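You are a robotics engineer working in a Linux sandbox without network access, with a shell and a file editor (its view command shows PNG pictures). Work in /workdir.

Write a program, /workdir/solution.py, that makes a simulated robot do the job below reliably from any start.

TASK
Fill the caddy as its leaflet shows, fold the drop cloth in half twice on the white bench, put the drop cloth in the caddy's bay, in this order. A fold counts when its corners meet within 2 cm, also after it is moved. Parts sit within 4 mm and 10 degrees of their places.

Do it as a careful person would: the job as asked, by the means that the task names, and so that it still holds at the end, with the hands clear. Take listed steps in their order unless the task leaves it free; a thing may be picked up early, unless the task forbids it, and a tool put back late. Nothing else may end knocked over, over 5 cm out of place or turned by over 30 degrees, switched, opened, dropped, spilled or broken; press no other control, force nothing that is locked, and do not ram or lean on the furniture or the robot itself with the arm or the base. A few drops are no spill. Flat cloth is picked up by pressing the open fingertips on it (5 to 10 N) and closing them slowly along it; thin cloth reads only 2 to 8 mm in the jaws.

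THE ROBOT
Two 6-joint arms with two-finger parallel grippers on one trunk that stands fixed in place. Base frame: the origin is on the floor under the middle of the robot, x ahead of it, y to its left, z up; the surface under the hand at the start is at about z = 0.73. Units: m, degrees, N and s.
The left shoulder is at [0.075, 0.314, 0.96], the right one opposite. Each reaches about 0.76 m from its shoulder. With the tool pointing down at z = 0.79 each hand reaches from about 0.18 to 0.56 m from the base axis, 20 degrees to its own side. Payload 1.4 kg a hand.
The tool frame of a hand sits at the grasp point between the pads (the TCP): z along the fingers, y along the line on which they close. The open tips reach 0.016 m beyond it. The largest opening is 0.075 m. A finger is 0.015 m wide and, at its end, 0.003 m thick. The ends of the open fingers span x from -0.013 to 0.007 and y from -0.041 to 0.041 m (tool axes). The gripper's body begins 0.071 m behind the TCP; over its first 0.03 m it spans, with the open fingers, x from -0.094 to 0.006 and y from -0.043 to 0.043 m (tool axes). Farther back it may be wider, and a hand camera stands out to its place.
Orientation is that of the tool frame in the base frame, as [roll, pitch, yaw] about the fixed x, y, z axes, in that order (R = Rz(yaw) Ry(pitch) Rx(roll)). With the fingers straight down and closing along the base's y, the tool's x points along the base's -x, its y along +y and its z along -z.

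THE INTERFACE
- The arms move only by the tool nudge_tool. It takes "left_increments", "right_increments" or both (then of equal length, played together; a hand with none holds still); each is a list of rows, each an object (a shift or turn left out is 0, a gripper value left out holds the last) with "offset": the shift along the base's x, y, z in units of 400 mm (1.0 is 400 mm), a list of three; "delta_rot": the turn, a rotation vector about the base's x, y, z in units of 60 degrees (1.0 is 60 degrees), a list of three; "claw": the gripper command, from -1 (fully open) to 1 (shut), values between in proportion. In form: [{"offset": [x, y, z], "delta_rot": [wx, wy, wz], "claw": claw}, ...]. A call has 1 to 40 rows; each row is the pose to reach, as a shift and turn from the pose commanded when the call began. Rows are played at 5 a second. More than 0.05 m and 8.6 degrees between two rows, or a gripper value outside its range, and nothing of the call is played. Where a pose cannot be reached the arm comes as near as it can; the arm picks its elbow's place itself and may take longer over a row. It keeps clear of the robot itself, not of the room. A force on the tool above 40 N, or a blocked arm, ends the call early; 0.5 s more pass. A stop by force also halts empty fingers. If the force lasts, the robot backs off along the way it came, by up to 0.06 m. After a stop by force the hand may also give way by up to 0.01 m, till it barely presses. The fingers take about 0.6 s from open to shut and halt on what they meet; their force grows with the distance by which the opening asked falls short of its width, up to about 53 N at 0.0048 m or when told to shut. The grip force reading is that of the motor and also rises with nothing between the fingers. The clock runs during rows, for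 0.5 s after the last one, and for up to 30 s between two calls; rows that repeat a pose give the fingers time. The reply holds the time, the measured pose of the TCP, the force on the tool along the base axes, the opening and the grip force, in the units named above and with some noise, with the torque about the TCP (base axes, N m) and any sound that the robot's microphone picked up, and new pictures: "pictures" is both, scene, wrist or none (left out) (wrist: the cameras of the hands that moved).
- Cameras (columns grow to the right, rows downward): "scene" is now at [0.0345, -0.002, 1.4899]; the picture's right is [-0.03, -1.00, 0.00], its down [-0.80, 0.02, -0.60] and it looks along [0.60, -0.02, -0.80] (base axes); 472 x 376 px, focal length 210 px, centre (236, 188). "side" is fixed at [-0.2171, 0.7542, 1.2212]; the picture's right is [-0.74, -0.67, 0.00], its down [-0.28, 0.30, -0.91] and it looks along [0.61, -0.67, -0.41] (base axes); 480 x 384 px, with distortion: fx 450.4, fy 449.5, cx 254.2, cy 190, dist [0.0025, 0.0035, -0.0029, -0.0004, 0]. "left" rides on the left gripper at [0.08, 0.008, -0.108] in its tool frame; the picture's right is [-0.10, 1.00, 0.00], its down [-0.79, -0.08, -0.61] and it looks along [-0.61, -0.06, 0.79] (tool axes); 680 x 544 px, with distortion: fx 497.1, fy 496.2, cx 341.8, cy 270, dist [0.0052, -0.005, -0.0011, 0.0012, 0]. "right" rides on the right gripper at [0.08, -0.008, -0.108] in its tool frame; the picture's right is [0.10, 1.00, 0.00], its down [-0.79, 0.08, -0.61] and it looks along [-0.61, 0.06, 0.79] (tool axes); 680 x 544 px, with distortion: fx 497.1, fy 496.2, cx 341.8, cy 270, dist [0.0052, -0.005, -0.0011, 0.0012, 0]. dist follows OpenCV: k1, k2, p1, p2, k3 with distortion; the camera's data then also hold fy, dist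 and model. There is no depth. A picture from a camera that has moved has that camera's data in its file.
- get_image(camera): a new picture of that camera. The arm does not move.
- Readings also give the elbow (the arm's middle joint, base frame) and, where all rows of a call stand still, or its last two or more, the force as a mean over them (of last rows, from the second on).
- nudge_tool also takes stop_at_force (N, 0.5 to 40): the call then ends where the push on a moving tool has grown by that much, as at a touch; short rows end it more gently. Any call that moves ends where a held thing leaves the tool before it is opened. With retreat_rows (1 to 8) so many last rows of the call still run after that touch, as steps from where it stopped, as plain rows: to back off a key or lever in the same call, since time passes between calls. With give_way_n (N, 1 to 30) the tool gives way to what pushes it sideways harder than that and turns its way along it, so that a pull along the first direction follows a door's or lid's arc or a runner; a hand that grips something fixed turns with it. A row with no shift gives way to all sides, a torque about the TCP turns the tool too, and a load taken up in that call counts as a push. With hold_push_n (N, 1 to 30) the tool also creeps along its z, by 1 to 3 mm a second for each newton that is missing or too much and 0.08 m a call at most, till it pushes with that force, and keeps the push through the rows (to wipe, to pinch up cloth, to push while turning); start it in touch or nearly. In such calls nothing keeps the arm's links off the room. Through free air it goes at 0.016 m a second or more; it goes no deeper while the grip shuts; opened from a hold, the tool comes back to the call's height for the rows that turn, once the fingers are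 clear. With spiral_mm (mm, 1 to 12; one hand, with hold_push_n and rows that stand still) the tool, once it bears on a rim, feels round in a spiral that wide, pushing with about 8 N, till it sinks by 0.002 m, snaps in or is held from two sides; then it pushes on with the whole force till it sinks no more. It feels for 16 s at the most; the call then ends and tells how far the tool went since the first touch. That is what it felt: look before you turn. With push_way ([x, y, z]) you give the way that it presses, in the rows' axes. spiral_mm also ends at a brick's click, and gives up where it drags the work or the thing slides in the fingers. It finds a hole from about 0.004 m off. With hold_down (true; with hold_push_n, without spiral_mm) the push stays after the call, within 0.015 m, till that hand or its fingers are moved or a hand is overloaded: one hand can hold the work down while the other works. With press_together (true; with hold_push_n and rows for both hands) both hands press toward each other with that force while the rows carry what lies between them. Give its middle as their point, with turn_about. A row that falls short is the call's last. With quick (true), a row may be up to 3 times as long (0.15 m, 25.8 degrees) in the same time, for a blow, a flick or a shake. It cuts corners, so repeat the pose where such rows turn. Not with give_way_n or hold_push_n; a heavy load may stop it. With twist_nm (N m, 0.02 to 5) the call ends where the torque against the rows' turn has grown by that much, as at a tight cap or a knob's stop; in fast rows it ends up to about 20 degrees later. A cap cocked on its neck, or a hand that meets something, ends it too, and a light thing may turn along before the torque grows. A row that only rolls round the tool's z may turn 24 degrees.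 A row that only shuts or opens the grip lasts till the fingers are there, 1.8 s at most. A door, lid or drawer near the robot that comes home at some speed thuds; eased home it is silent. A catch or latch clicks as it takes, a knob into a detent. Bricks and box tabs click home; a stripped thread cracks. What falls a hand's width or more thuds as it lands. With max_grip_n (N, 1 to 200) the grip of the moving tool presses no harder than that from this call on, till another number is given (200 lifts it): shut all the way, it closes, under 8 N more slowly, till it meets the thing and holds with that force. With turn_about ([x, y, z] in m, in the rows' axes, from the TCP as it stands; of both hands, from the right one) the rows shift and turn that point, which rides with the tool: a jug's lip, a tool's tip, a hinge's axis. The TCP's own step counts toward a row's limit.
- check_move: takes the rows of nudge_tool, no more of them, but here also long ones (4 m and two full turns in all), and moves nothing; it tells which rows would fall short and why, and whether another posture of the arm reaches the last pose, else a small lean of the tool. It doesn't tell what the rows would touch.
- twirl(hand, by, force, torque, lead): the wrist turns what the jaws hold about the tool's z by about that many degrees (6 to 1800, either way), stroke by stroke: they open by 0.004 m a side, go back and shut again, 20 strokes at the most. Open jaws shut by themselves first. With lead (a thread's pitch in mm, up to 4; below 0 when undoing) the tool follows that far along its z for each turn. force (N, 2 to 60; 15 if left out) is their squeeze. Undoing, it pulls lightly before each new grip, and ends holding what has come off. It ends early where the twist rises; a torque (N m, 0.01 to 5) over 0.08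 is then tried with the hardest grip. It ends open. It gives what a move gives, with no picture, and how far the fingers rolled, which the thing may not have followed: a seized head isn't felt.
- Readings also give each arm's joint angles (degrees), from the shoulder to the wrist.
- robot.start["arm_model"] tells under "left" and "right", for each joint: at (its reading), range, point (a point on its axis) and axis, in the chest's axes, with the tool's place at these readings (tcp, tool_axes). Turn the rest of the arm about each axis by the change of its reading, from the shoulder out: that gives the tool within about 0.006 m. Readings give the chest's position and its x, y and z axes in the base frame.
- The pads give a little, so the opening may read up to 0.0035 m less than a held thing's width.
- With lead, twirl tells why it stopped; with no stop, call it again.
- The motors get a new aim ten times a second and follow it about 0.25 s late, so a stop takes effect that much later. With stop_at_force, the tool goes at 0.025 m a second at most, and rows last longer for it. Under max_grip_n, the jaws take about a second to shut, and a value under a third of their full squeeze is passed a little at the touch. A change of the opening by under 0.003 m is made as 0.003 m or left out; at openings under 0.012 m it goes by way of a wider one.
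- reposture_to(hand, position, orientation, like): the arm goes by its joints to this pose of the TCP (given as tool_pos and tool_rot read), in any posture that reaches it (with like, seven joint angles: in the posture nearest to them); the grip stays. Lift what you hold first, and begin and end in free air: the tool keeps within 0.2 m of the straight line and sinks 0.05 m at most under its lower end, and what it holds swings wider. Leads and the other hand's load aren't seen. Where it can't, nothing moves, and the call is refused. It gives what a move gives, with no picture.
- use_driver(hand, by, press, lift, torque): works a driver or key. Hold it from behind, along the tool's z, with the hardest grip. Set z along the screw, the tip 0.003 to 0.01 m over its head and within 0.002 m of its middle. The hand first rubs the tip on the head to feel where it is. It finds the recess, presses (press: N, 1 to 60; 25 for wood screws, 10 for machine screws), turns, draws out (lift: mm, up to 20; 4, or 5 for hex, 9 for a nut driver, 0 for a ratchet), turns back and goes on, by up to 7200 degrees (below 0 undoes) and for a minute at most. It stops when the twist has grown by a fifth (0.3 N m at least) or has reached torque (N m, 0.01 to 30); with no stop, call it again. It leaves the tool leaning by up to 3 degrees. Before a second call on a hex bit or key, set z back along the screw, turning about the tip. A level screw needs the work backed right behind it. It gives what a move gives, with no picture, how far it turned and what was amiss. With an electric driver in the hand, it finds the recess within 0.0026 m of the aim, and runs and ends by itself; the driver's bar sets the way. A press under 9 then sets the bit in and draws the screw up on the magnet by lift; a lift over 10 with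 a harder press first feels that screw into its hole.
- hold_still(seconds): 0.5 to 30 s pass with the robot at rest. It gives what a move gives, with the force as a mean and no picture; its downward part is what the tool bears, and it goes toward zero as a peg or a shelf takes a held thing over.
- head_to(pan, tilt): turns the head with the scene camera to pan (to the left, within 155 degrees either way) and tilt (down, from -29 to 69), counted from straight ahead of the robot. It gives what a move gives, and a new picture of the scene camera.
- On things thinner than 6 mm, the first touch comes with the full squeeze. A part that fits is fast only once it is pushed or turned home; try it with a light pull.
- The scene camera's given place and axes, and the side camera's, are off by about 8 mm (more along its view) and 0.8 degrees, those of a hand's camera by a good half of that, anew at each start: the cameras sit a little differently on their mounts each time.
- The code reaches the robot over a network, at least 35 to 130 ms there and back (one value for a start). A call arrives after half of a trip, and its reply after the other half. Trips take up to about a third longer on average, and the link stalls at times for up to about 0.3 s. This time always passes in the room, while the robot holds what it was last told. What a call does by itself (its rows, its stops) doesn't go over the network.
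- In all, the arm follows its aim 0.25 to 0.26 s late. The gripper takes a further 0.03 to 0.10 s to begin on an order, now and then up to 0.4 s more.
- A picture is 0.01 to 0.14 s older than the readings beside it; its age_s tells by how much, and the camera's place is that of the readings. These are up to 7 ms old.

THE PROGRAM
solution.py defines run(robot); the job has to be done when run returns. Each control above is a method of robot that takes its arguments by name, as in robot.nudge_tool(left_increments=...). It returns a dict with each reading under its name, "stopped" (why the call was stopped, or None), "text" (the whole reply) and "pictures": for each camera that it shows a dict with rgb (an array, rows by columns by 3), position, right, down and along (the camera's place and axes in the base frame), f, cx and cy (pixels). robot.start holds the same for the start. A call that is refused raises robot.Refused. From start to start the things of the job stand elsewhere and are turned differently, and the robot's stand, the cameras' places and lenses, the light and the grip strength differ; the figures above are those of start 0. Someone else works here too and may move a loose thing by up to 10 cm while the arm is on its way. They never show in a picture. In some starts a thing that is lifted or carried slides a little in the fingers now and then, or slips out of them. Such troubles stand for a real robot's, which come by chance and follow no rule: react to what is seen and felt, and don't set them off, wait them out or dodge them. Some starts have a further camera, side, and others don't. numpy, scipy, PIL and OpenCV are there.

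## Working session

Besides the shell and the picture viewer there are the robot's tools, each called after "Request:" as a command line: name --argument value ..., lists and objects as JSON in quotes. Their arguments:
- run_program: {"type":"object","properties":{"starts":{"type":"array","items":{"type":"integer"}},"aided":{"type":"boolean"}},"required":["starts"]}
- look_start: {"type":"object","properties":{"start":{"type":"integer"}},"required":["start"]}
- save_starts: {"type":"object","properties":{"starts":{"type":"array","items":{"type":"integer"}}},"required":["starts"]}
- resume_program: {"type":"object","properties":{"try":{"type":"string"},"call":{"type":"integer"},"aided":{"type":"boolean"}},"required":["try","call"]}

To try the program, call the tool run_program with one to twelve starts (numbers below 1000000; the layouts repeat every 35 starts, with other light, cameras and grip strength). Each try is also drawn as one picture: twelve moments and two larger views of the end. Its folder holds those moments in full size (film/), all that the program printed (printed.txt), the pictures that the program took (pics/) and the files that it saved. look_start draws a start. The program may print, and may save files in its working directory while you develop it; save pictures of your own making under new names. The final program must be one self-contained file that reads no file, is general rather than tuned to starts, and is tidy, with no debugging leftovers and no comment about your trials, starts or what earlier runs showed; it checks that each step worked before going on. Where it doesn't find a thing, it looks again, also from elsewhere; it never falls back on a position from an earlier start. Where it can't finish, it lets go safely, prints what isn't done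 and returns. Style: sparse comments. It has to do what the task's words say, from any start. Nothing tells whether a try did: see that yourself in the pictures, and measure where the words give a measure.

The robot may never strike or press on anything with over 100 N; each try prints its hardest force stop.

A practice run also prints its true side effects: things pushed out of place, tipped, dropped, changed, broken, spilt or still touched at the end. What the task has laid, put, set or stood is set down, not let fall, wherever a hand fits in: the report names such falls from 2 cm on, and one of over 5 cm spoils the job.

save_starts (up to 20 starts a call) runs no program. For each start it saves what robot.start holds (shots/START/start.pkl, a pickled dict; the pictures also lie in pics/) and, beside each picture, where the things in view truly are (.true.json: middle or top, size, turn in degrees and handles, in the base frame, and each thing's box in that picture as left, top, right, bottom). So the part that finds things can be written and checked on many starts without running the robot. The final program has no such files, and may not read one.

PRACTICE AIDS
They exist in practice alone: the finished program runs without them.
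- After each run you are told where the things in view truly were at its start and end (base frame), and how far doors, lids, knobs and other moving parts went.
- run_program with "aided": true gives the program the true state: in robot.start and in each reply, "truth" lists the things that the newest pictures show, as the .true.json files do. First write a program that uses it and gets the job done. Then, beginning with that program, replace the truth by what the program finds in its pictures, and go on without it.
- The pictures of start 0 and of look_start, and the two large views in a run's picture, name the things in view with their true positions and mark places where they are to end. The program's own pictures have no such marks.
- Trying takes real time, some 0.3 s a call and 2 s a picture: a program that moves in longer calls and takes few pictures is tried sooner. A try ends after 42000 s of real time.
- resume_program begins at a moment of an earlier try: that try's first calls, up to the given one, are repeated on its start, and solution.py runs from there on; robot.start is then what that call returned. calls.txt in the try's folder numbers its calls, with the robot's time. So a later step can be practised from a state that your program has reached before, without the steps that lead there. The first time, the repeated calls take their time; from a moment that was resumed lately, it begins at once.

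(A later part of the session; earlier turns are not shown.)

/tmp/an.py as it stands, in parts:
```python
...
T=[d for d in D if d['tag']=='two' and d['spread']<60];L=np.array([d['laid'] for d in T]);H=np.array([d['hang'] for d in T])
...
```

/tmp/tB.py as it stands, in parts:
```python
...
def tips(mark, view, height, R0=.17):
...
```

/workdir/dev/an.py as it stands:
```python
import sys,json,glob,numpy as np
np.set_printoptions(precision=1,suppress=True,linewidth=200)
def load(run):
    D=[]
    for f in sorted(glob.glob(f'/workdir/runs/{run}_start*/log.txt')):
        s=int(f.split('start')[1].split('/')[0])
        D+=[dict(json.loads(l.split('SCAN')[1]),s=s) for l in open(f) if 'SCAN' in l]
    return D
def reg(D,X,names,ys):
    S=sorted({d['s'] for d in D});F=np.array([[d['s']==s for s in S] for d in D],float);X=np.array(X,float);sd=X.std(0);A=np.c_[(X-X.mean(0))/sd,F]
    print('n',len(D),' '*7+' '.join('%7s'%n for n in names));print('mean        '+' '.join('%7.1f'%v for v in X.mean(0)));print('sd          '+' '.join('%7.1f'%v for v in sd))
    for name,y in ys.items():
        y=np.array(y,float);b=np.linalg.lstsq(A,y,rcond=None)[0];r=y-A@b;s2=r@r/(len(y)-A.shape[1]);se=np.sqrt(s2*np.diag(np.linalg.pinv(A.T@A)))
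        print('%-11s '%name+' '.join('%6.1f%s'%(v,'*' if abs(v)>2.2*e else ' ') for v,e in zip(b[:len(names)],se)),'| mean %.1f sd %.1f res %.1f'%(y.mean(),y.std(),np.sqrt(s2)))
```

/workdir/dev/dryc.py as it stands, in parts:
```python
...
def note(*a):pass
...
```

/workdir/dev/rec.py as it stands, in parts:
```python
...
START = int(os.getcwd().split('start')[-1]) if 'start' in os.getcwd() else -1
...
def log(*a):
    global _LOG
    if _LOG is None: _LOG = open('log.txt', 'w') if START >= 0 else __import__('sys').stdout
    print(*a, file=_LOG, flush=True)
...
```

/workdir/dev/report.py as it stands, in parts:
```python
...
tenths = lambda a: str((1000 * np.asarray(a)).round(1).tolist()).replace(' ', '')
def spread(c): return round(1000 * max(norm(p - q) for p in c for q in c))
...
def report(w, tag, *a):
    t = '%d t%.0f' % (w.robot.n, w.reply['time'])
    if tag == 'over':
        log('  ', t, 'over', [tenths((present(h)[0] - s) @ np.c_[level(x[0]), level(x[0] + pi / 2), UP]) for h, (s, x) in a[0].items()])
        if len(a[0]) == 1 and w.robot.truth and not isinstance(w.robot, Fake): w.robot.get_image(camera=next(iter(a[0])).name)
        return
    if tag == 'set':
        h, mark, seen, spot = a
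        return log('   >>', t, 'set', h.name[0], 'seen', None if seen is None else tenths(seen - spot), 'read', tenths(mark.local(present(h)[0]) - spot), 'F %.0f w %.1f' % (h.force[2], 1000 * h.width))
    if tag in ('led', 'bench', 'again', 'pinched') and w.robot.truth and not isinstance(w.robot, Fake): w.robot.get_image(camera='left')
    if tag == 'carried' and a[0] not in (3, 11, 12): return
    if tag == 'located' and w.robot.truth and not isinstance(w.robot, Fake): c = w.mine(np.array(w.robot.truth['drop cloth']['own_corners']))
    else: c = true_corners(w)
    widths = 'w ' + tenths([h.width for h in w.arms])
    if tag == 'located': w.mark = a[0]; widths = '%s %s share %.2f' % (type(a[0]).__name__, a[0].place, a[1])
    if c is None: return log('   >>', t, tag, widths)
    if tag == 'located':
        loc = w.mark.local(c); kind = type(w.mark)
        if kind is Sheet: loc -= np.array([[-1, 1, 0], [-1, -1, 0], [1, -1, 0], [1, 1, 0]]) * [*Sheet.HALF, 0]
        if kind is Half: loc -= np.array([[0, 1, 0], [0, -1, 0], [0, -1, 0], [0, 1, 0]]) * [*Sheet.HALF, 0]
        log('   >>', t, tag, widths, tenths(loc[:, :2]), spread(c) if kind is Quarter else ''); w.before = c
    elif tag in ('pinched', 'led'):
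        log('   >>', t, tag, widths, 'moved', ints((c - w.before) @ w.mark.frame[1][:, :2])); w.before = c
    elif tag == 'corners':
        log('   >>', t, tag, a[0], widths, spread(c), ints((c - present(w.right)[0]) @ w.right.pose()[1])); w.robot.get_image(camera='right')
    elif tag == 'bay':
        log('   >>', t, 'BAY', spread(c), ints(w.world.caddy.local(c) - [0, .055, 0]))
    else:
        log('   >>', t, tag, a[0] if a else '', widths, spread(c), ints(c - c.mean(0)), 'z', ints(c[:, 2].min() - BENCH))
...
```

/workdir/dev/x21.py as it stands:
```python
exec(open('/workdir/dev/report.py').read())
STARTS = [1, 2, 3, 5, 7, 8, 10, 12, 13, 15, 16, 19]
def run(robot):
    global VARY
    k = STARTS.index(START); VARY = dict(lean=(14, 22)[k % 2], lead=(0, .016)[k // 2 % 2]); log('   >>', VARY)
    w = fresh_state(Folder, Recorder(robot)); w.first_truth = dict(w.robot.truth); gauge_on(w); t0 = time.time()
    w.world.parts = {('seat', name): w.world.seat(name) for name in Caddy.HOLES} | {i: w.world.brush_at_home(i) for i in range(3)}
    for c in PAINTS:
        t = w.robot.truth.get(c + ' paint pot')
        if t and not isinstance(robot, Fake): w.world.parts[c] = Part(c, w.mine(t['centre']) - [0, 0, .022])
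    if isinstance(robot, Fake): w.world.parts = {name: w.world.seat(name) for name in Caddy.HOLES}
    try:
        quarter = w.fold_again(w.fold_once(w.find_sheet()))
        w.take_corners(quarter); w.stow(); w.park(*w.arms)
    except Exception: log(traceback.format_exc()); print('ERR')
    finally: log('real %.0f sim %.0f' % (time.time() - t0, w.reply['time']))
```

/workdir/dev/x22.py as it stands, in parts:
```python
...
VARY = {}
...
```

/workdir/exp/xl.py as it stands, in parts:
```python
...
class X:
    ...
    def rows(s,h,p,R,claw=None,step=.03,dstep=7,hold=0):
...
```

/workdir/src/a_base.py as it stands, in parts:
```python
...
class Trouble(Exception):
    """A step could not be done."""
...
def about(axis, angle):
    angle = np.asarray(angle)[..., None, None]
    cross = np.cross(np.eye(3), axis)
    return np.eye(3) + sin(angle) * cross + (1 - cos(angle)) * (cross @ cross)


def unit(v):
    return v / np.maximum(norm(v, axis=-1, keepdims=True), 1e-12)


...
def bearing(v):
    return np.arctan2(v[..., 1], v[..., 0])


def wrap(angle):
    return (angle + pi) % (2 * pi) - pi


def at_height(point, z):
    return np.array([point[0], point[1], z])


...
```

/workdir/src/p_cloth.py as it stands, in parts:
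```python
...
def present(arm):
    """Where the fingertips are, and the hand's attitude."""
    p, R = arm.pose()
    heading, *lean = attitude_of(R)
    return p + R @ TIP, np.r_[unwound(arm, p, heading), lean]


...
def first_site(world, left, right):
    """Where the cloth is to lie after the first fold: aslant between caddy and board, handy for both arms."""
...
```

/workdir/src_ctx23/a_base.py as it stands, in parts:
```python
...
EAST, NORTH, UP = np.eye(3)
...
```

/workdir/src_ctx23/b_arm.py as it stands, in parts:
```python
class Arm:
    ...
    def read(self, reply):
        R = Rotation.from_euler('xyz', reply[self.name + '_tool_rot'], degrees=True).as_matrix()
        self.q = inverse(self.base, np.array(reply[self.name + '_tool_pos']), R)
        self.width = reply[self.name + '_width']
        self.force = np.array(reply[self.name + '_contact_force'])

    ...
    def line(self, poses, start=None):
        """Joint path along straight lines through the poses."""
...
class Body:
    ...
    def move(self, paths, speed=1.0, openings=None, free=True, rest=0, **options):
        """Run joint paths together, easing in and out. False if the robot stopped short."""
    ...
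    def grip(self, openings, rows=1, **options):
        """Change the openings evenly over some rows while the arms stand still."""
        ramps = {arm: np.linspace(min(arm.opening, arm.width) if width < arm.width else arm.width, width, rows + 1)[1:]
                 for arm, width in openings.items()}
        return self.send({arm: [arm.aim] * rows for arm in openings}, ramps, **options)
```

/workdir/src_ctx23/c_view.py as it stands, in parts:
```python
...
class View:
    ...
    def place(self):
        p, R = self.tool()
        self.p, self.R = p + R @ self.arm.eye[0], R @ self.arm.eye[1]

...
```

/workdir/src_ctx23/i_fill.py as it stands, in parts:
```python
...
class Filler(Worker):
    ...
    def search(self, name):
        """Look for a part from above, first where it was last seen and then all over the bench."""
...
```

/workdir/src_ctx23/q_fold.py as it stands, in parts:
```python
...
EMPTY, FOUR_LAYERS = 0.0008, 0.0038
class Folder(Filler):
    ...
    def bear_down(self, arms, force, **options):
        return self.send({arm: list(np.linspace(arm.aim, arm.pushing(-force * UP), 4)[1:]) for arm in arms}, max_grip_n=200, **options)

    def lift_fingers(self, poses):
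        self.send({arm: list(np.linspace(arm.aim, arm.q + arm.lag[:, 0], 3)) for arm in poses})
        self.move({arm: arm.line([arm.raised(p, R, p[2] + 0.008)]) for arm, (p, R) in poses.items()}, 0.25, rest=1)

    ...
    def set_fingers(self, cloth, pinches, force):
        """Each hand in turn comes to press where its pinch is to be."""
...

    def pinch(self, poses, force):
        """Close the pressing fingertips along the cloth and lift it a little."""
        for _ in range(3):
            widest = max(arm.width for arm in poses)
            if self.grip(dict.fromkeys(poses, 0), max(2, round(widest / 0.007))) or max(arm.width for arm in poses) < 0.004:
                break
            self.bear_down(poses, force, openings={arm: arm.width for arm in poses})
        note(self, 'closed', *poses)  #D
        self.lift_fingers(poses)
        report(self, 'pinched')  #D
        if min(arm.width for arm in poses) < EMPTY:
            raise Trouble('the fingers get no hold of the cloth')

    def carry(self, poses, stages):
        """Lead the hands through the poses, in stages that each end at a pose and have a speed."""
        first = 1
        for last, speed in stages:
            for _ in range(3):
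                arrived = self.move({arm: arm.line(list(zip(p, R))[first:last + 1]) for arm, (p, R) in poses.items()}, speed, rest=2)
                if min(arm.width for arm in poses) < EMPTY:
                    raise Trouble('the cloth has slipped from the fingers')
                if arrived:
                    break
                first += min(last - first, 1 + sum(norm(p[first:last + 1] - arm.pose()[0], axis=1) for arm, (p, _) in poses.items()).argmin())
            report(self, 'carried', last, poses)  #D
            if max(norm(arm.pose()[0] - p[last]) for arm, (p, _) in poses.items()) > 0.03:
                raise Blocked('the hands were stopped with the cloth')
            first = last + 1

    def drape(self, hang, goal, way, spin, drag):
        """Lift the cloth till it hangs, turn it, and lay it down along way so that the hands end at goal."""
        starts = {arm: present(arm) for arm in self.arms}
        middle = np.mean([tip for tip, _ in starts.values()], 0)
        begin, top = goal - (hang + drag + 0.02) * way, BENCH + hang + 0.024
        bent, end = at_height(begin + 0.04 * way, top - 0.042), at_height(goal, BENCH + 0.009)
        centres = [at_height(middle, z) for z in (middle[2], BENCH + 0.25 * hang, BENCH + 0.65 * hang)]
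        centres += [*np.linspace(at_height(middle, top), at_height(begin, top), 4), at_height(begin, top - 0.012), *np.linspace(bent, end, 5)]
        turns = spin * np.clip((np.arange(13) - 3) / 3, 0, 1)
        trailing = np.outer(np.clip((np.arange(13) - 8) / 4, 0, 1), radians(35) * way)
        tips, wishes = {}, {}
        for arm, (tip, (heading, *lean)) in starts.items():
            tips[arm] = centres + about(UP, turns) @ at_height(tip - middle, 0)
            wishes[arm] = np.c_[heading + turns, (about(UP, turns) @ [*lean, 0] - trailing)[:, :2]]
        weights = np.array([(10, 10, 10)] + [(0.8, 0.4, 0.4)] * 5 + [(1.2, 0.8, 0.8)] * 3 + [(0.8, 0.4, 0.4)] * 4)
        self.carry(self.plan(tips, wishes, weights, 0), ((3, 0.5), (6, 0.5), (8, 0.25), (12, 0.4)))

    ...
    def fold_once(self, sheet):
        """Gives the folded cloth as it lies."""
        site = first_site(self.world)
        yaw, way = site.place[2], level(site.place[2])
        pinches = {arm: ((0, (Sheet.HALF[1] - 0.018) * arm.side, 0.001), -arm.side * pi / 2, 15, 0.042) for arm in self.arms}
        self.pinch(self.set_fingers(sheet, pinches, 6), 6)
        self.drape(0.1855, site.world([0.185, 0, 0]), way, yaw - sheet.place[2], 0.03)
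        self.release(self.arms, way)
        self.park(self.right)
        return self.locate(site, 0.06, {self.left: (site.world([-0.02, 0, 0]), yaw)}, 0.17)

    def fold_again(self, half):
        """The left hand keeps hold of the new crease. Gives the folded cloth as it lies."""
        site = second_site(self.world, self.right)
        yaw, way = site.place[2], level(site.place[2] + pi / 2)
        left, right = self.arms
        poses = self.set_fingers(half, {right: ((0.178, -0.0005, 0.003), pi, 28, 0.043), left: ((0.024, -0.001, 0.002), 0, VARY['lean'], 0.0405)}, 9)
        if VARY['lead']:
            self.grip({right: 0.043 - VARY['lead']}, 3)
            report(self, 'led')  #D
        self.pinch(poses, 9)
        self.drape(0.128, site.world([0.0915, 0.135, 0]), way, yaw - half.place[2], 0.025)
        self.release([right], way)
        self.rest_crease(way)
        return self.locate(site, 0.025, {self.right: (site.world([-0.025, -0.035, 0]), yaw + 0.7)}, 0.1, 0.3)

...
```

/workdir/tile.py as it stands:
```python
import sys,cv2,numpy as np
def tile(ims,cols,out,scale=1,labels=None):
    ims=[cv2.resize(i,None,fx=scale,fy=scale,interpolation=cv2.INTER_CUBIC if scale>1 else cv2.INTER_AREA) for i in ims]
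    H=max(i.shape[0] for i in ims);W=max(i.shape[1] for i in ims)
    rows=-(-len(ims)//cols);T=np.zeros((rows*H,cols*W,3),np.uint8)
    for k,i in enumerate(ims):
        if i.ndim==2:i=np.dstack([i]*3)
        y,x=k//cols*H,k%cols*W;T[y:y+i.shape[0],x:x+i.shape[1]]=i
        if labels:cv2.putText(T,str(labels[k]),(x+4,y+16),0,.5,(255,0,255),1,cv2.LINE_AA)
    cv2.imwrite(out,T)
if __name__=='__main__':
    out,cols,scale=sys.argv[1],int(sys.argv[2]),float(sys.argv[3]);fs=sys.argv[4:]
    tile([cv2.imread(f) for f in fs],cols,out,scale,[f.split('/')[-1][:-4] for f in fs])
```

View /tmp/s.png

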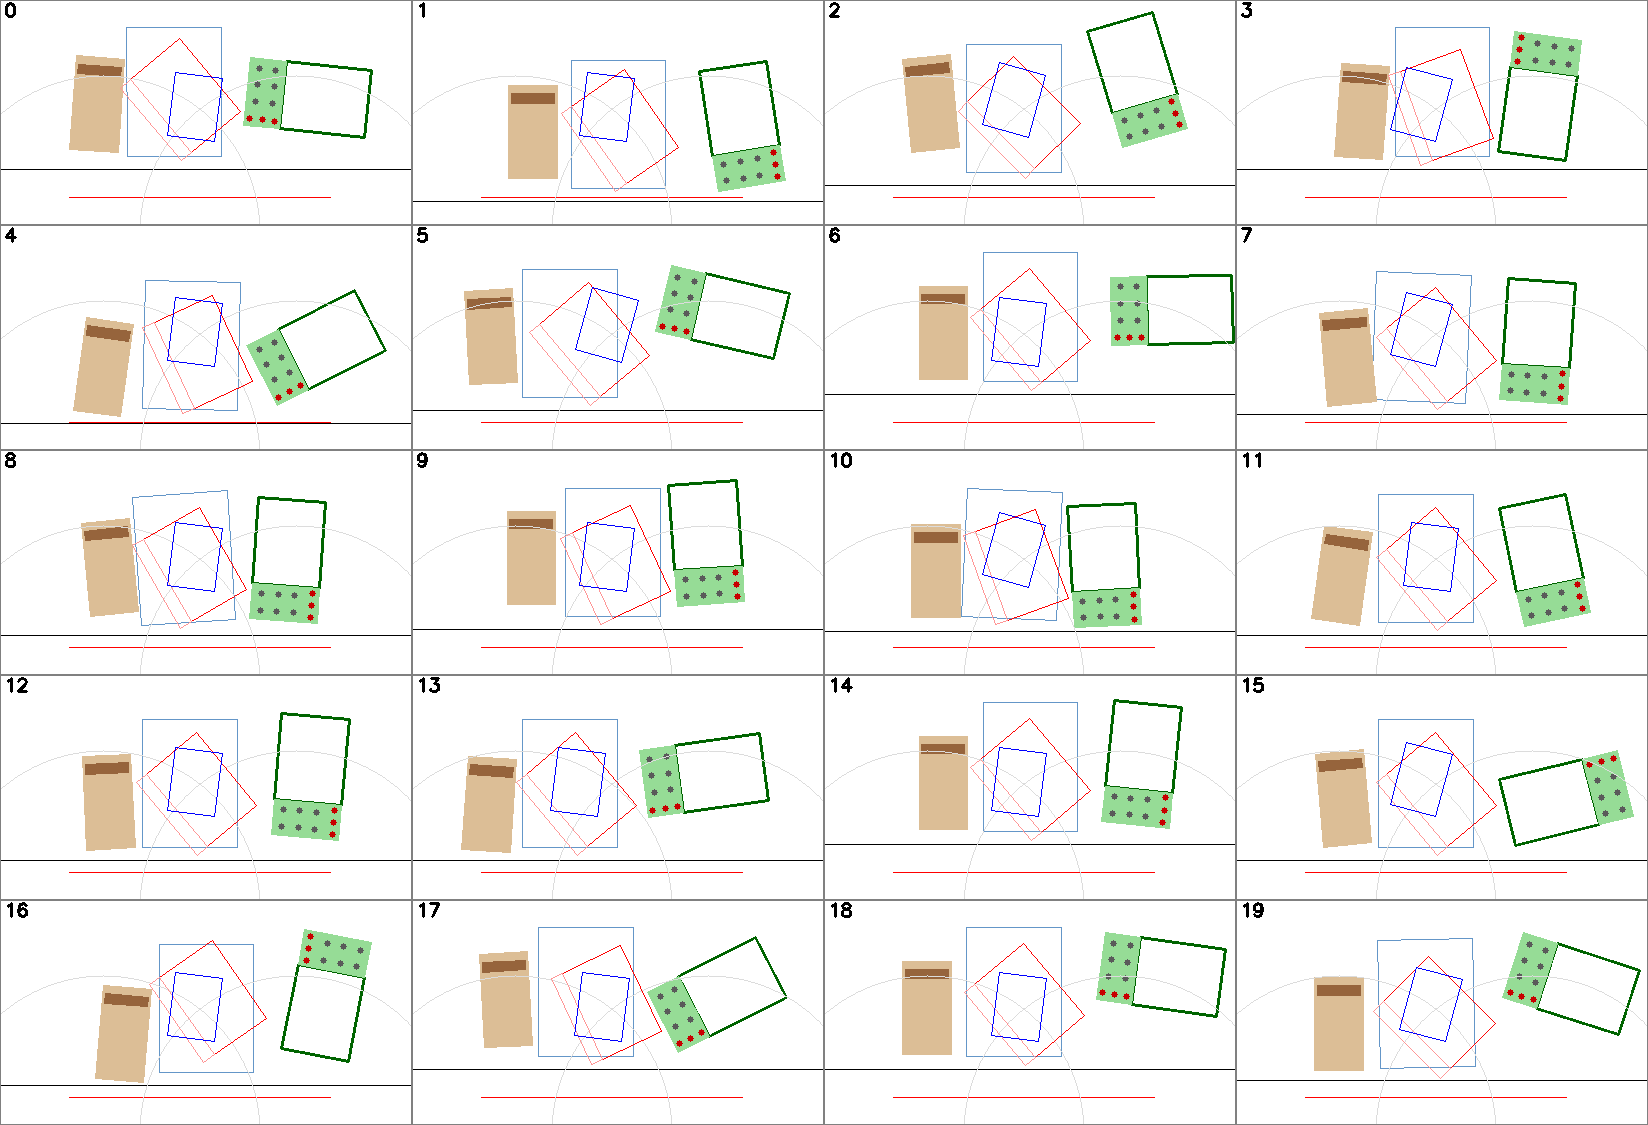

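```bash
cd /workdir && cat > /tmp/t.py <<'E'
exec(open('/workdir/dev/an.py').read())
D=load('034')
O=[d for d in D if d['tag']=='one' and d['s']!=10 and abs(d['e'])<17 and abs(d['xo'])<25]
print('        pull tilt yawL leanL rollL yawR leanR rollR')
for s in sorted({d['s'] for d in O}):
    P=[d for d in O if d['s']==s]; X=np.array([d['state'] for d in P]); e=np.array([d['e'] for d in P])
    r=e-(-.097*X[:,4]+.06*X[:,7]+.085*(X[:,6]-13)+.05*X[:,1])
    H=np.array([d['hang'] for d in P]); 
    print(s,X.mean(0),'e %.1f res %.1f sd %.1f'%(e.mean(),r.mean(),r.std()),'hang e %.1f'%np.mean(-(H[:,3,0]-H[:,0,0]+H[:,2,0]-H[:,1,0])/2),'splay L %.1f R %.1f'%(np.mean(H[:,3,1]-H[:,0,1]),np.mean(H[:,2,1]-H[:,1,1])),'dz',np.mean(H[:,3,2]-H[:,0,2]).round(1),np.mean(H[:,2,2]-H[:,1,2]).round(1),'tiltz',np.mean(H[:,0,2]-H[:,1,2]).round(1))
H=np.array([d['hang'] for d in O]); he=-(H[:,3,0]-H[:,0,0]+H[:,2,0]-H[:,1,0])/2; e=np.array([d['e'] for d in O])
print(np.corrcoef(he,e)[0,1],he.mean(),he.std(),e.mean(),e.std(),(e-he).std())
X=np.array([d['state'] for d in O]); names=['pull','tilt','yawL','leanL','rollL','yawR','leanR','rollR']
reg(O,X,names,dict(he=he,e=e,de=e-he))
A=np.c_[X[:,[0,1,2,3,4,6,7]],np.ones(len(X))]; b=np.linalg.lstsq(A,e,rcond=None)[0]; print(np.round(b*100),(e-A@b).std())
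for d in O:
    if d['s']==16: print(np.array(d['state']),'%.1f'%d['e'],np.array(d['hang']).round().astype(int).tolist())
E
python /tmp/t.py
```

```text
        pull tilt yawL leanL rollL yawR leanR rollR
1 [ 1.5 -4.3  6.1 -2.2  3.5 -0.  17.2 11.5] e -3.6 res -4.1 sd 1.1 hang e -3.6 splay L 4.7 R 4.8 dz -1.6 -2.4 tiltz -6.8
2 [-0.7 -2.1 13.6  5.5 -3.1  0.9 14.7 18.5] e -0.9 res -2.4 sd 1.1 hang e -0.7 splay L 16.8 R 5.1 dz -1.0 -4.1 tiltz -8.1
3 [-1.8 -3.  10.3  4.9 -3.6  0.8 15.3 10.5] e -2.9 res -4.0 sd 1.5 hang e -2.6 splay L 12.2 R 6.4 dz -1.2 -2.2 tiltz -3.3
5 [-2.8 -1.7 13.2 -5.   0.7  0.3 13.4 12. ] e -4.0 res -4.6 sd 3.7 hang e -3.6 splay L 12.3 R 6.9 dz -2.2 -1.1 tiltz 1.1
7 [ -1.4   0.3   7.4 -13.4   2.6   0.4   9.5   9.2] e -3.7 res -3.7 sd 1.1 hang e -3.8 splay L 9.1 R 7.5 dz -2.9 -2.8 tiltz 2.0
8 [-1.4 -0.3  9.4 -4.4  1.4  0.4 13.2  1. ] e -4.2 res -4.1 sd 1.0 hang e -4.4 splay L 7.0 R 1.9 dz -1.8 -0.3 tiltz -0.2
12 [ 0.4  6.   6.1 -1.2 -2.2 -0.2 15.9 16. ] e -2.5 res -4.2 sd 1.1 hang e -2.4 splay L 4.9 R 5.2 dz -1.7 -3.7 tiltz 2.2
13 [-0.2  6.2 19.  -8.6 11.7  1.1 11.9 18.7] e -1.0 res -1.2 sd 1.6 hang e -0.4 splay L 7.4 R 9.4 dz -6.6 -4.1 tiltz 16.3
15 [ 0.5 10.7  4.9  0.2  0.9  0.4 12.9  6.3] e -2.0 res -2.8 sd 1.5 hang e -2.8 splay L 2.4 R 1.3 dz -1.2 -1.4 tiltz 11.2
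16 [-0.9 -3.  17.8  4.5 -5.3  1.1 15.2 13.2] e -7.4 res -8.8 sd 2.1 hang e -6.1 splay L 3.6 R 9.8 dz -1.1 -2.1 tiltz -5.3
19 [-2.1 -1.3  8.7  2.8  0.5  0.9  6.2  5.4] e -1.8 res -1.4 sd 1.8 hang e -3.1 splay L 8.1 R 7.0 dz -2.3 -1.4 tiltz -1.0
0.7905192514268401 -3.039047619047618 2.829655716500313 -3.122533497942451 3.055270992612347 1.916501325080668
n 105           pull    tilt    yawL   leanL   rollL    yawR   leanR   rollR
mean           -0.7     0.8    10.6    -1.6     0.6     0.6    13.4    11.3
sd              3.5    12.2     7.5     8.7    11.4     1.0     5.8    15.3
he             0.0    -0.1     0.2     0.4    -1.1*   -0.1     0.5*    1.7* | mean -3.0 sd 2.8 res 1.1
e              0.2     0.6*   -0.2     0.3    -1.4*    0.3     0.4     1.0* | mean -3.1 sd 3.1 res 1.8
de             0.2     0.7*   -0.5    -0.1    -0.2     0.3    -0.0    -0.7* | mean -0.1 sd 1.9 res 1.7
[   8.    8.    0.    1.   -7.   -0.    7. -385.] 2.4779454669969225
[ -0.2  -7.3  24.6  -4.8  10.3  -0.4  11.3 -17.4] -13.1 [[-155, -4, 0], [144, -3, 1], [153, 10, 5], [-142, -2, -7]]
[-2.8  3.  12.1 -7.7 12.   1.  15.9 33.7] -8.2 [[-152, 7, 7], [144, -15, 1], [152, -4, -5], [-143, 11, -2]]
[  3.7 -13.2  20.    6.8 -17.8   1.3  11.2   1.9] -7.3 [[-151, -2, -7], [145, -4, 7], [150, -1, 7], [-144, 7, -6]]
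[ -2.3   8.4  24.5   8.7 -18.5   1.3  17.7  33.3] -2.1 [[-148, 7, 0], [147, -16, 0], [146, -3, -6], [-145, 12, 6]]
[ -3.5 -16.7  25.    5.6   4.9   1.1  16.7 -19.6] -15.8 [[-153, -7, -8], [142, 0, 8], [151, 15, 14], [-141, -8, -14]]
[ 4.5 -6.3  4.2  8.3  3.8  2.8 19.  -0.3] -7.7 [[-152, 4, -4], [143, -4, 4], [151, -3, 4], [-142, 3, -4]]
[-0.6 -0.9 -1.   3.   7.5  0.9 12.5 32.2] -8.7 [[-152, 7, 1], [144, -13, 5], [151, -1, -1], [-144, 7, -4]]
[ -7.3   7.2  23.9   9.2 -18.3   0.7  18.5  33.4] -3.2 [[-148, 7, 0], [147, -13, 2], [147, -3, -5], [-146, 9, 4]]
[  2.6 -12.5  20.    6.6 -18.7   1.2  11.7   1.4] -6.5 [[-150, -7, -8], [144, 0, 7], [149, 3, 8], [-144, 4, -7]]
[ -3.3   8.7  24.4   8.9 -18.2   1.2  17.9  33.1] -1.6 [[-148, 8, 1], [147, -18, 0], [147, -2, -6], [-146, 12, 6]]
```

```bash
cd /workdir && cat > /tmp/t.py <<'E'
exec(open('/workdir/dev/an.py').read())
import re
D=load('034');rows=[]
for r in ('033','034'):
  for s in (1,2,3,5,7,8,12,13,15,16,19):
    L=open(f'/workdir/runs/{r}_start{s}/log.txt').read().split('\n'); k=next(i for i,l in enumerate(L) if 'pinched' in l)
    last={h:[l for l in L[:k] if f'set {h}' in l][-1] for h in 'lr'}
    seen={h:eval(re.search(r'seen (\S+)',last[h]).group(1)) for h in 'lr'}; F={h:float(re.search(r'F (\S+)',last[h]).group(1)) for h in 'lr'}
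    w=eval(re.search(r' w (\S+)',L[k]).group(1)); mv=np.array(eval(L[k].split('moved')[1]))
    if r=='034':
        e=[d['e'] for d in D if d['s']==s and d['tag']=='one0'][0]
        P=[d for d in D if d['s']==s and d['tag']=='one' and abs(d['xo'])<25]; X=np.array([d['state'] for d in P]); res=np.median(np.array([d['e'] for d in P])-(-.097*X[:,4]+.06*X[:,7]+.085*(X[:,6]-13)+.05*X[:,1]))
    else:
        c=np.array(eval(re.search(r'(\[\[.*\]\])',[l for l in L if 'located Half' in l][0]).group(1))); e=(c[3]-c[0]+c[2]-c[1])[1]/2; res=np.nan
    print(r,'%2d e %5.1f res %5.1f'%(s,e,res),'L',np.array(seen['l'][:2]),'R',np.array(seen['r'][:2]),'F',F['l'],F['r'],'w',w,'moved',mv.T.tolist())
    rows.append([e,*seen['l'][:2],*seen['r'][:2],*w,mv[0,0]+mv[3,0],mv[1,0]+mv[2,0],mv[3,0]-mv[0,0],mv[2,0]-mv[1,0],np.mean(mv[[0,1],1])-np.mean(mv[[2,3],1])])
R=np.array(rows);np.set_printoptions(precision=2);print(np.corrcoef(R.T)[0])
E
python /tmp/t.py
```

```text
033  1 e  -1.1 res   nan L [0.3 2.1] R [-0.6 -0.7] F 10.0 10.0 w [2.2, 2.2] moved [[22, 19, -19, -17], [2, -1, -5, 2]]
033  2 e  -2.8 res   nan L [ 0.1 -0.7] R [-0.1  4.6] F 8.0 10.0 w [2.2, 2.2] moved [[22, 21, -20, -20], [2, -1, -4, 3]]
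033  3 e  -3.1 res   nan L [ 0. -2.] R [ 0.3 -1. ] F 11.0 9.0 w [2.1, 2.1] moved [[22, 18, -22, -19], [3, 0, -7, 0]]
033  5 e  -2.0 res   nan L [-1.  -0.5] R [0.9 0.9] F 10.0 8.0 w [2.3, 2.3] moved [[18, 11, -30, -22], [1, -2, -12, -5]]
033  7 e  -0.9 res   nan L [-1.1  0.1] R [-0.9  3. ] F 8.0 10.0 w [2.2, 2.2] moved [[23, 20, -21, -19], [-2, -2, -7, 1]]
033  8 e  -1.8 res   nan L [ 0.7 -1.1] R [ 0.5 -0.9] F 9.0 8.0 w [2.3, 2.3] moved [[19, 22, -18, -20], [0, -4, -4, 6]]
033 12 e  -1.8 res   nan L [-1.  -0.2] R [ 0.8 -0.6] F 9.0 8.0 w [2.2, 2.2] moved [[19, 18, -21, -20], [1, -2, -5, 2]]
033 13 e  -1.8 res   nan L [-0.1 -2.8] R [-0.9  0.4] F 9.0 9.0 w [2.2, 2.2] moved [[19, 17, -23, -24], [0, -2, -6, 1]]
033 15 e  -1.2 res   nan L [0.5 0.6] R [0.7 2. ] F 8.0 9.0 w [2.3, 2.3] moved [[21, 21, -19, -20], [1, -2, -4, 3]]
033 16 e  -3.9 res   nan L [-0.3  2. ] R [0.1 0.1] F 10.0 10.0 w [2.2, 2.2] moved [[19, 19, -16, -20], [2, -1, -2, 6]]
033 19 e  -2.0 res   nan L [-0.6  0.5] R [0.8 1.1] F 10.0 9.0 w [2.2, 2.2] moved [[21, 18, -22, -20], [2, -2, -7, 1]]
034  1 e  -2.2 res  -4.1 L [-0.1  1. ] R [0.1 1. ] F 9.0 10.0 w [2.2, 2.2] moved [[20, 20, -19, -21], [1, -2, -3, 4]]
034  2 e  -2.2 res  -2.1 L [-0.9 -0.9] R [-0.4  1.6] F 9.0 9.0 w [2.2, 2.2] moved [[21, 19, -23, -19], [2, -1, -7, 0]]
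034  3 e  -3.2 res  -4.0 L [ 1.2 -1.7] R [0.3 0.7] F 9.0 9.0 w [2.1, 2.3] moved [[19, 19, -21, -20], [1, -2, -4, 3]]
034  5 e  -0.1 res  -5.6 L [-0.8 -1.9] R [-0.6  2.6] F 9.0 10.0 w [2.3, 2.3] moved [[24, 19, -22, -17], [2, -1, -7, 0]]
034  7 e   0.9 res  -4.0 L [ 0.1 -0.9] R [ 1.4 -0.1] F 9.0 9.0 w [2.2, 2.2] moved [[21, 17, -26, -19], [-1, -2, -9, -1]]
034  8 e  -2.2 res  -4.2 L [ 0.2 -0.4] R [0.6 0.5] F 10.0 9.0 w [2.1, 2.3] moved [[22, 20, -23, -17], [2, -2, -6, 2]]
034 12 e  -2.0 res  -4.2 L [ 1.1 -1.9] R [1.6 0.6] F 8.0 8.0 w [2.2, 2.2] moved [[18, 19, -22, -21], [0, -3, -4, 3]]
034 13 e  -0.9 res  -1.3 L [-1.2 -0.8] R [-0.6 -0.4] F 8.0 10.0 w [2.2, 2.2] moved [[21, 16, -23, -19], [2, -1, -8, -1]]
034 15 e  -1.8 res  -3.1 L [-1.  -0.2] R [0.1 2.6] F 9.0 9.0 w [2.3, 2.3] moved [[19, 22, -19, -22], [0, -3, -2, 5]]
034 16 e  -5.5 res  -8.1 L [-0.9 -1.2] R [-0.5  0.5] F 7.0 8.0 w [2.2, 2.2] moved [[20, 21, -19, -19], [2, 0, -4, 4]]
034 19 e  -0.8 res  -1.4 L [-1.  -2.7] R [ 0.2 -0.3] F 8.0 11.0 w [2.4, 2.2] moved [[24, 21, -17, -17], [2, 0, -4, 4]]
[ 1.   -0.09 -0.07  0.11  0.03  0.38  0.15  0.31 -0.25 -0.28 -0.29  0.22]
```

```bash
cd /workdir && python - <<'E'
s=open('src/q_fold.py').read()
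a=s.index('    def pinch(self'); b=s.index('    def carry')
s=s[:a]+'''    def pinch(self, poses, force):
        """Close the pressing fingertips along the cloth and lift it a little; a hand that stays empty presses harder."""
        openings = {arm: arm.opening for arm in poses}
        for _ in range(3):
            for _ in range(3):
                widest = max(arm.width for arm in poses)
                if self.grip(dict.fromkeys(poses, 0), max(2, round(widest / 0.007))) or max(arm.width for arm in poses) < 0.004:
                    break
                self.bear_down(poses, force, openings={arm: arm.width for arm in poses})
            note(self, 'closed', *poses)  #D
            self.lift_fingers(poses)
            report(self, 'pinched')  #D
            poses, force = {arm: pose for arm, pose in poses.items() if arm.width < EMPTY}, force + 2
            if not poses:
                return
            self.grip({arm: openings[arm] + 0.003 for arm in poses}, 4)
            self.move({arm: arm.line([(p - 0.004 * UP, R)]) for arm, (p, R) in poses.items()}, 0.15, free=False)
            self.bear_down(poses, force)
        raise Trouble('the fingers get no hold of the cloth')

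'''+s[b:]
s=s.replace('''    def drape(self, hang, goal, way, spin, drag):
        """Lift the cloth till it hangs, turn it, and lay it down along way so that the hands end at goal."""''','''    def drape(self, hang, goal, way, spin, drag, twist=0.0):
        """Lift the cloth till it hangs, turn it, and lay it down along way so that the hands end at goal.

        Rolling the hands against each other by twist as the cloth touches down shifts its layers sideways.
        """''')
s=s.replace('''        trailing = np.outer(np.clip((np.arange(13) - 8) / 4, 0, 1), radians(35) * way)
''','''        trailing, twists = np.interp(range(13), (8, 12), (0, radians(35))), np.interp(range(13), (2, 6, 8, 12), (0, twist, twist, 0))
''')
s=s.replace('''            tips[arm] = centres + about(UP, turns) @ at_height(tip - middle, 0)
            wishes[arm] = np.c_[heading + turns, (about(UP, turns) @ [*lean, 0] - trailing)[:, :2]]
''','''            tips[arm] = centres + about(UP, turns) @ at_height(tip - middle, 0) + np.outer(twists, 0.008 * arm.side * UP)
            leans = about(UP, turns) @ [*lean, 0] - np.outer(trailing - arm.side * twists, way)
            wishes[arm] = np.c_[heading + turns, leans[:, :2]]
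''')
s=s.replace("((3, 0.5), (6, 0.5), (8, 0.25), (12, 0.4)))","((3, 0.5), (6, 0.5), (8, 0.25), (12, 0.4)))")
s=s.replace("site = first_site(self.world)","site = first_site(self.world, *self.arms)")
s=s.replace("way, yaw - sheet.place[2], 0.03)","way, yaw - sheet.place[2], 0.03, radians(16))")
a=s.index("        poses = self.set_fingers(half"); b=s.index("        self.drape(0.128")
s=s[:a]+'''        pinches = {right: ((0.178, -0.0005, 0.003), pi, 26, 0.043), left: ((0.018, -0.0003, 0.002), 0, 27, 0.0405)}
        self.pinch(self.set_fingers(half, pinches, 9), 9)
'''+s[b:]
open('src/q_fold.py','w').write(s)
s=open('dev/report.py').read()
s=s.replace("    if tag == 'carried' and a[0] not in (3, 11, 12): return","""    if tag == 'carried' and a[0] in (8, 12) and len(a[1]) == 2:
        (pl, al), (pr, ar) = present(w.left), present(w.right); u = unit(at_height(pr - pl, 0)); v = np.cross(UP, u); v *= np.sign(v @ (a[1][w.left][0][12] - a[1][w.left][0][8]))
        log('   STATE', a[0], np.r_[1000 * norm(pl - pr), 1000 * (pl - pr)[2], np.degrees([wrap(al[0] - bearing(u)), al[1:] @ u[:2], -al[1:] @ v[:2], wrap(ar[0] - bearing(-u)), -ar[1:] @ u[:2], -ar[1:] @ v[:2]])].round().astype(int).tolist())
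    if tag == 'carried' and a[0] not in (3, 11, 12): return""")
s=s.replace("        log('   >>', t, tag, widths, tenths(loc[:, :2]), spread(c) if kind is Quarter else ''); w.before = c","        log('   >>', t, tag, widths, tenths(loc[:, :2]), spread(c) if kind is Quarter else 'xo,e ' + tenths((loc[3] - loc[0] + loc[2] - loc[1])[:2] / 2) if kind is Half else ''); w.before = c")
open('dev/report.py','w').write(s)
s=open('dev/x21.py').read()
s=s.replace("""    global VARY
    k = STARTS.index(START); VARY = dict(lean=(14, 22)[k % 2], lead=(0, .016)[k // 2 % 2]); log('   >>', VARY)
""","")
open('dev/x21.py','w').write(s)
E
./mk.sh x21; V=1 HIDE='>> [0-9]* t\|GAPS 0.000  *[-0-9]*/[0-9]* |\|GAPS 0.000  *[-0-9]*/[0-9]*$\|closed' dev/dc.sh x21
```

```text
names ok

-- 1; SITE 0.345 0.040 -50 cost 1.01; 0.001 2/4 8/10 4/13 -1/47 | 0/0 0/0 0/0 0/0; STATE 8 [248, 11, 7, 8, -24, 2, 15, 15]; STATE 12 [241, -5, -4, 12, -13, 0, 17, 34]; SITE 0.340 -0.045 -7 cost 1.05; 0.001 2/6 7/15 4/11 5/22 | -4/5 -36/21 -30/28 -22/51; STATE 8 [148, 20, 3, 32, 18, -37, 2, -9]; STATE 12 [154, 5, 1, 43, 26, -24, -5, -8]; 0.002 -4/13 -19/18 -28/22 -47/20; 0.001 -3/13 -5/25 -6/10 -8/24; cost 0.64;real 12 sim 167;
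-- 2; SITE 0.360 0.070 -45 cost 1.16; 0.001 2/4 9/12 5/13 0/49 | 0/0 0/0 0/0 0/0; STATE 8 [250, 10, 9, 6, -24, 3, 15, 15]; STATE 12 [243, -4, -1, 16, -16, 1, 17, 34]; SITE 0.355 -0.015 -15 cost 0.95; 0.001 -1/1 -4/5 -7/2 2/8 | -7/7 -32/16 -26/24 -16/55; STATE 8 [159, -5, -16, 26, 6, -36, 14, -19]; STATE 12 [153, 5, -3, 28, 46, -19, -2, -18]; 0.029 ((7), (11)) -3/20 -21/17 -27/24 -31/22; 0.001 -16/23 -27/36 -27/29 -30/48; cost 1.46;real 13 sim 170;
-- 3; SITE 0.420 0.060 -70 cost 5.16; 0.001 4/4 29/15 22/21 11/65 | 0/0 0/3 0/9 0/21; STATE 8 [244, -12, 27, 3, -16, 0, 15, 7]; STATE 12 [243, -5, 10, -10, -26, 1, 8, 13]; SITE 0.340 0.000 -15 cost 0.82; 0.001 0/1 -3/5 -3/4 2/9 | -7/6 -31/18 -26/25 -16/57; STATE 8 [149, 11, -10, 29, 8, -34, 13, -14]; STATE 12 [162, 1, -1, 33, 35, -19, -6, -16]; 0.001 -4/17 -6/31 -9/16 -20/33; 0.003 -6/17 1/5 -2/1 -14/10; cost 0.77;real 12 sim 179;
-- 7; SITE 0.345 0.070 -50 cost 1.25; 0.001 1/3 11/13 6/12 1/45 | 0/0 0/2 0/6 3/14; STATE 8 [250, 11, 11, 4, -21, 3, 13, 11]; STATE 12 [243, -4, 0, 12, -11, 4, 8, 22]; SITE 0.340 0.000 -15 cost 1.01; 0.001 0/2 -2/6 -4/5 -2/4 | -2/6 -32/19 -27/26 -18/57; STATE 8 [151, 10, -11, 24, 10, -36, 12, -15]; STATE 12 [152, 5, -9, 21, 41, -21, -3, -18]; 0.002 -8/16 -3/8 -8/5 -16/22; 0.001 -5/16 -10/32 -11/20 -21/34; cost 0.85;real 13 sim 168;
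-- 10; SITE 0.390 0.100 -70 cost 5.05; 0.002 5/9 29/29 21/21 14/47 | 0/0 0/2 0/6 0/18; STATE 8 [250, -4, 27, -9, -3, 3, 16, 12]; STATE 12 [241, -4, 14, -2, -11, 3, 12, 16]; SITE 0.340 -0.030 -15 cost 0.94; 0.001 0/3 1/7 3/8 1/10 | -7/4 -31/18 -25/24 -17/53; STATE 8 [147, 18, -2, 30, 10, -31, 9, -10]; STATE 12 [149, 5, -4, 24, 48, -19, 0, -13]; 0.001 -6/12 -3/3 -4/3 -14/24; 0.001 -3/12 -5/31 -8/22 -18/39; cost 0.81;real 20 sim 181;
-- 19; SITE 0.360 0.060 -45 cost 1.40; 0.000 2/3 7/9 2/14 -2/49 | 1/4 0/1 0/4 1/11; STATE 8 [250, 2, 4, 10, -24, -1, 6, 11]; STATE 12 [252, -2, -4, 17, -16, 0, 4, 22]; SITE 0.340 -0.030 -15 cost 0.80; 0.002 0/3 0/7 6/14 20/23 | -1/7 -29/17 -24/24 -15/55; STATE 8 [156, 11, -5, 27, 13, -33, 8, -13]; STATE 12 [163, -3, 16, 6, 51, -18, 2, -19]; 0.002 11/16 25/18 13/8 -5/31; 0.003 -2/13 27/29 19/15 19/34; cost 0.79;real 23 sim 167;
-- 5; SITE 0.375 0.130 -50 cost 2.15; 0.001 4/8 19/22 14/12 8/43 | 0/2 0/1 0/5 4/17; STATE 8 [250, -3, 19, -3, -16, 3, 16, 13]; STATE 12 [240, -2, 8, 11, -10, 4, 13, 15]; SITE 0.355 -0.030 -15 cost 0.95; 0.001 0/1 0/4 0/3 0/3 | -4/9 -30/20 -26/27 -15/57; STATE 8 [152, 10, -4, 26, 6, -33, 12, -17]; STATE 12 [149, 5, -3, 25, 39, -16, -2, -15]; 0.005 ((7), (11)) -11/18 6/16 -4/3 -11/21; 0.002 -2/15 28/31 18/14 22/29; cost 1.14;real 13 sim 167;
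-- 8; SITE 0.375 0.090 -60 cost 3.42; 0.003 2/7 20/24 15/13 8/49 | 0/0 0/2 -1/5 -5/20; STATE 8 [249, -4, 19, -4, -11, 2, 17, 11]; STATE 12 [250, 0, 6, 6, -15, -5, 19, 11]; SITE 0.340 -0.045 -7 cost 1.05; 0.001 4/11 12/23 13/24 18/9 | -7/6 -38/25 -32/29 -24/54; STATE 8 [146, 20, 9, 37, 22, -37, 1, -4]; STATE 12 [154, 2, 13, 33, 41, -26, -10, -7]; 0.001 -8/13 -3/3 -4/1 -13/25; 0.001 -3/14 -12/34 -13/20 -26/36; cost 0.79;real 17 sim 169;
-- 12; SITE 0.360 0.070 -50 cost 1.32; 0.000 2/5 10/13 5/11 0/46 | 0/2 0/0 0/0 0/1; STATE 8 [251, 11, 10, 5, -21, 2, 15, 15]; STATE 12 [243, -4, -2, 12, -12, 0, 15, 33]; SITE 0.340 -0.045 -7 cost 1.05; 0.001 2/7 9/19 7/12 15/14 | -2/6 -38/25 -32/28 -25/51; STATE 8 [156, 13, -1, 34, 16, -42, -5, -4]; STATE 12 [153, 4, 9, 37, 46, -29, -13, -6]; 0.002 -1/14 -8/9 -12/11 -19/20; 0.001 2/17 -6/36 -14/28 -33/42; cost 0.86;real 13 sim 169;
-- 13; SITE 0.360 0.170 -50 cost 2.95; 0.001 4/8 23/26 15/18 11/41 | 0/1 0/1 -3/6 -15/17; STATE 8 [251, -3, 22, -9, -15, 0, 15, 12]; STATE 12 [252, 3, 10, 12, -8, -16, 11, 16]; SITE 0.340 0.045 -7 cost 1.09; 0.001 0/0 | 0/0; 0.001 0/0 2/4 3/8 6/16 | -1/14 -31/31 -24/38 -15/65; STATE 8 [156, 10, -1, 28, 11, -31, -1, -25]; STATE 12 [147, 7, 2, 32, 53, -15, -15, -17]; 0.003 -13/22 -2/7 -6/4 -16/21; 0.001 16/27 22/24 15/19 9/27; cost 0.75;real 15 sim 176;
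-- 15; SITE 0.360 0.060 -50 cost 1.13; 0.001 2/4 8/11 2/12 -3/47 | 0/0 0/1 0/5 1/12; STATE 8 [251, 11, 7, 7, -23, 3, 14, 11]; STATE 12 [248, -4, -5, 11, -14, 2, 14, 22]; SITE 0.340 0.000 -15 cost 0.95; 0.001 0/2 -2/4 -3/6 -1/5 | -2/9 -30/20 -25/25 -16/58; STATE 8 [155, 10, -12, 24, 11, -35, 10, -17]; STATE 12 [152, 6, -7, 26, 43, -19, -5, -18]; 0.004 ((7), (11)) -5/17 6/33 0/9 -9/25; 0.001 -6/17 0/7 -1/7 -4/12; cost 0.38;real 14 sim 167;
-- 16; SITE 0.375 0.040 -60 cost 2.07; 0.000 3/7 12/16 5/20 -1/51 | 0/1 0/0 0/0 0/0; STATE 8 [244, -11, 9, 1, -24, 1, 17, 15]; STATE 12 [247, -6, -2, 3, -16, 0, 17, 33]; SITE 0.340 -0.045 -7 cost 1.05; 0.001 1/6 6/15 13/30 14/6 | -9/6 -38/28 -32/30 -24/54; STATE 8 [156, 13, 3, 43, 24, -40, -3, -7]; STATE 12 [145, 13, 9, 31, 42, -27, -10, -8]; 0.001 0/14 -2/35 -4/20 -12/35; 0.000 -1/14 -5/2 -9/12 -17/22; cost 0.74;real 16 sim 169;
```

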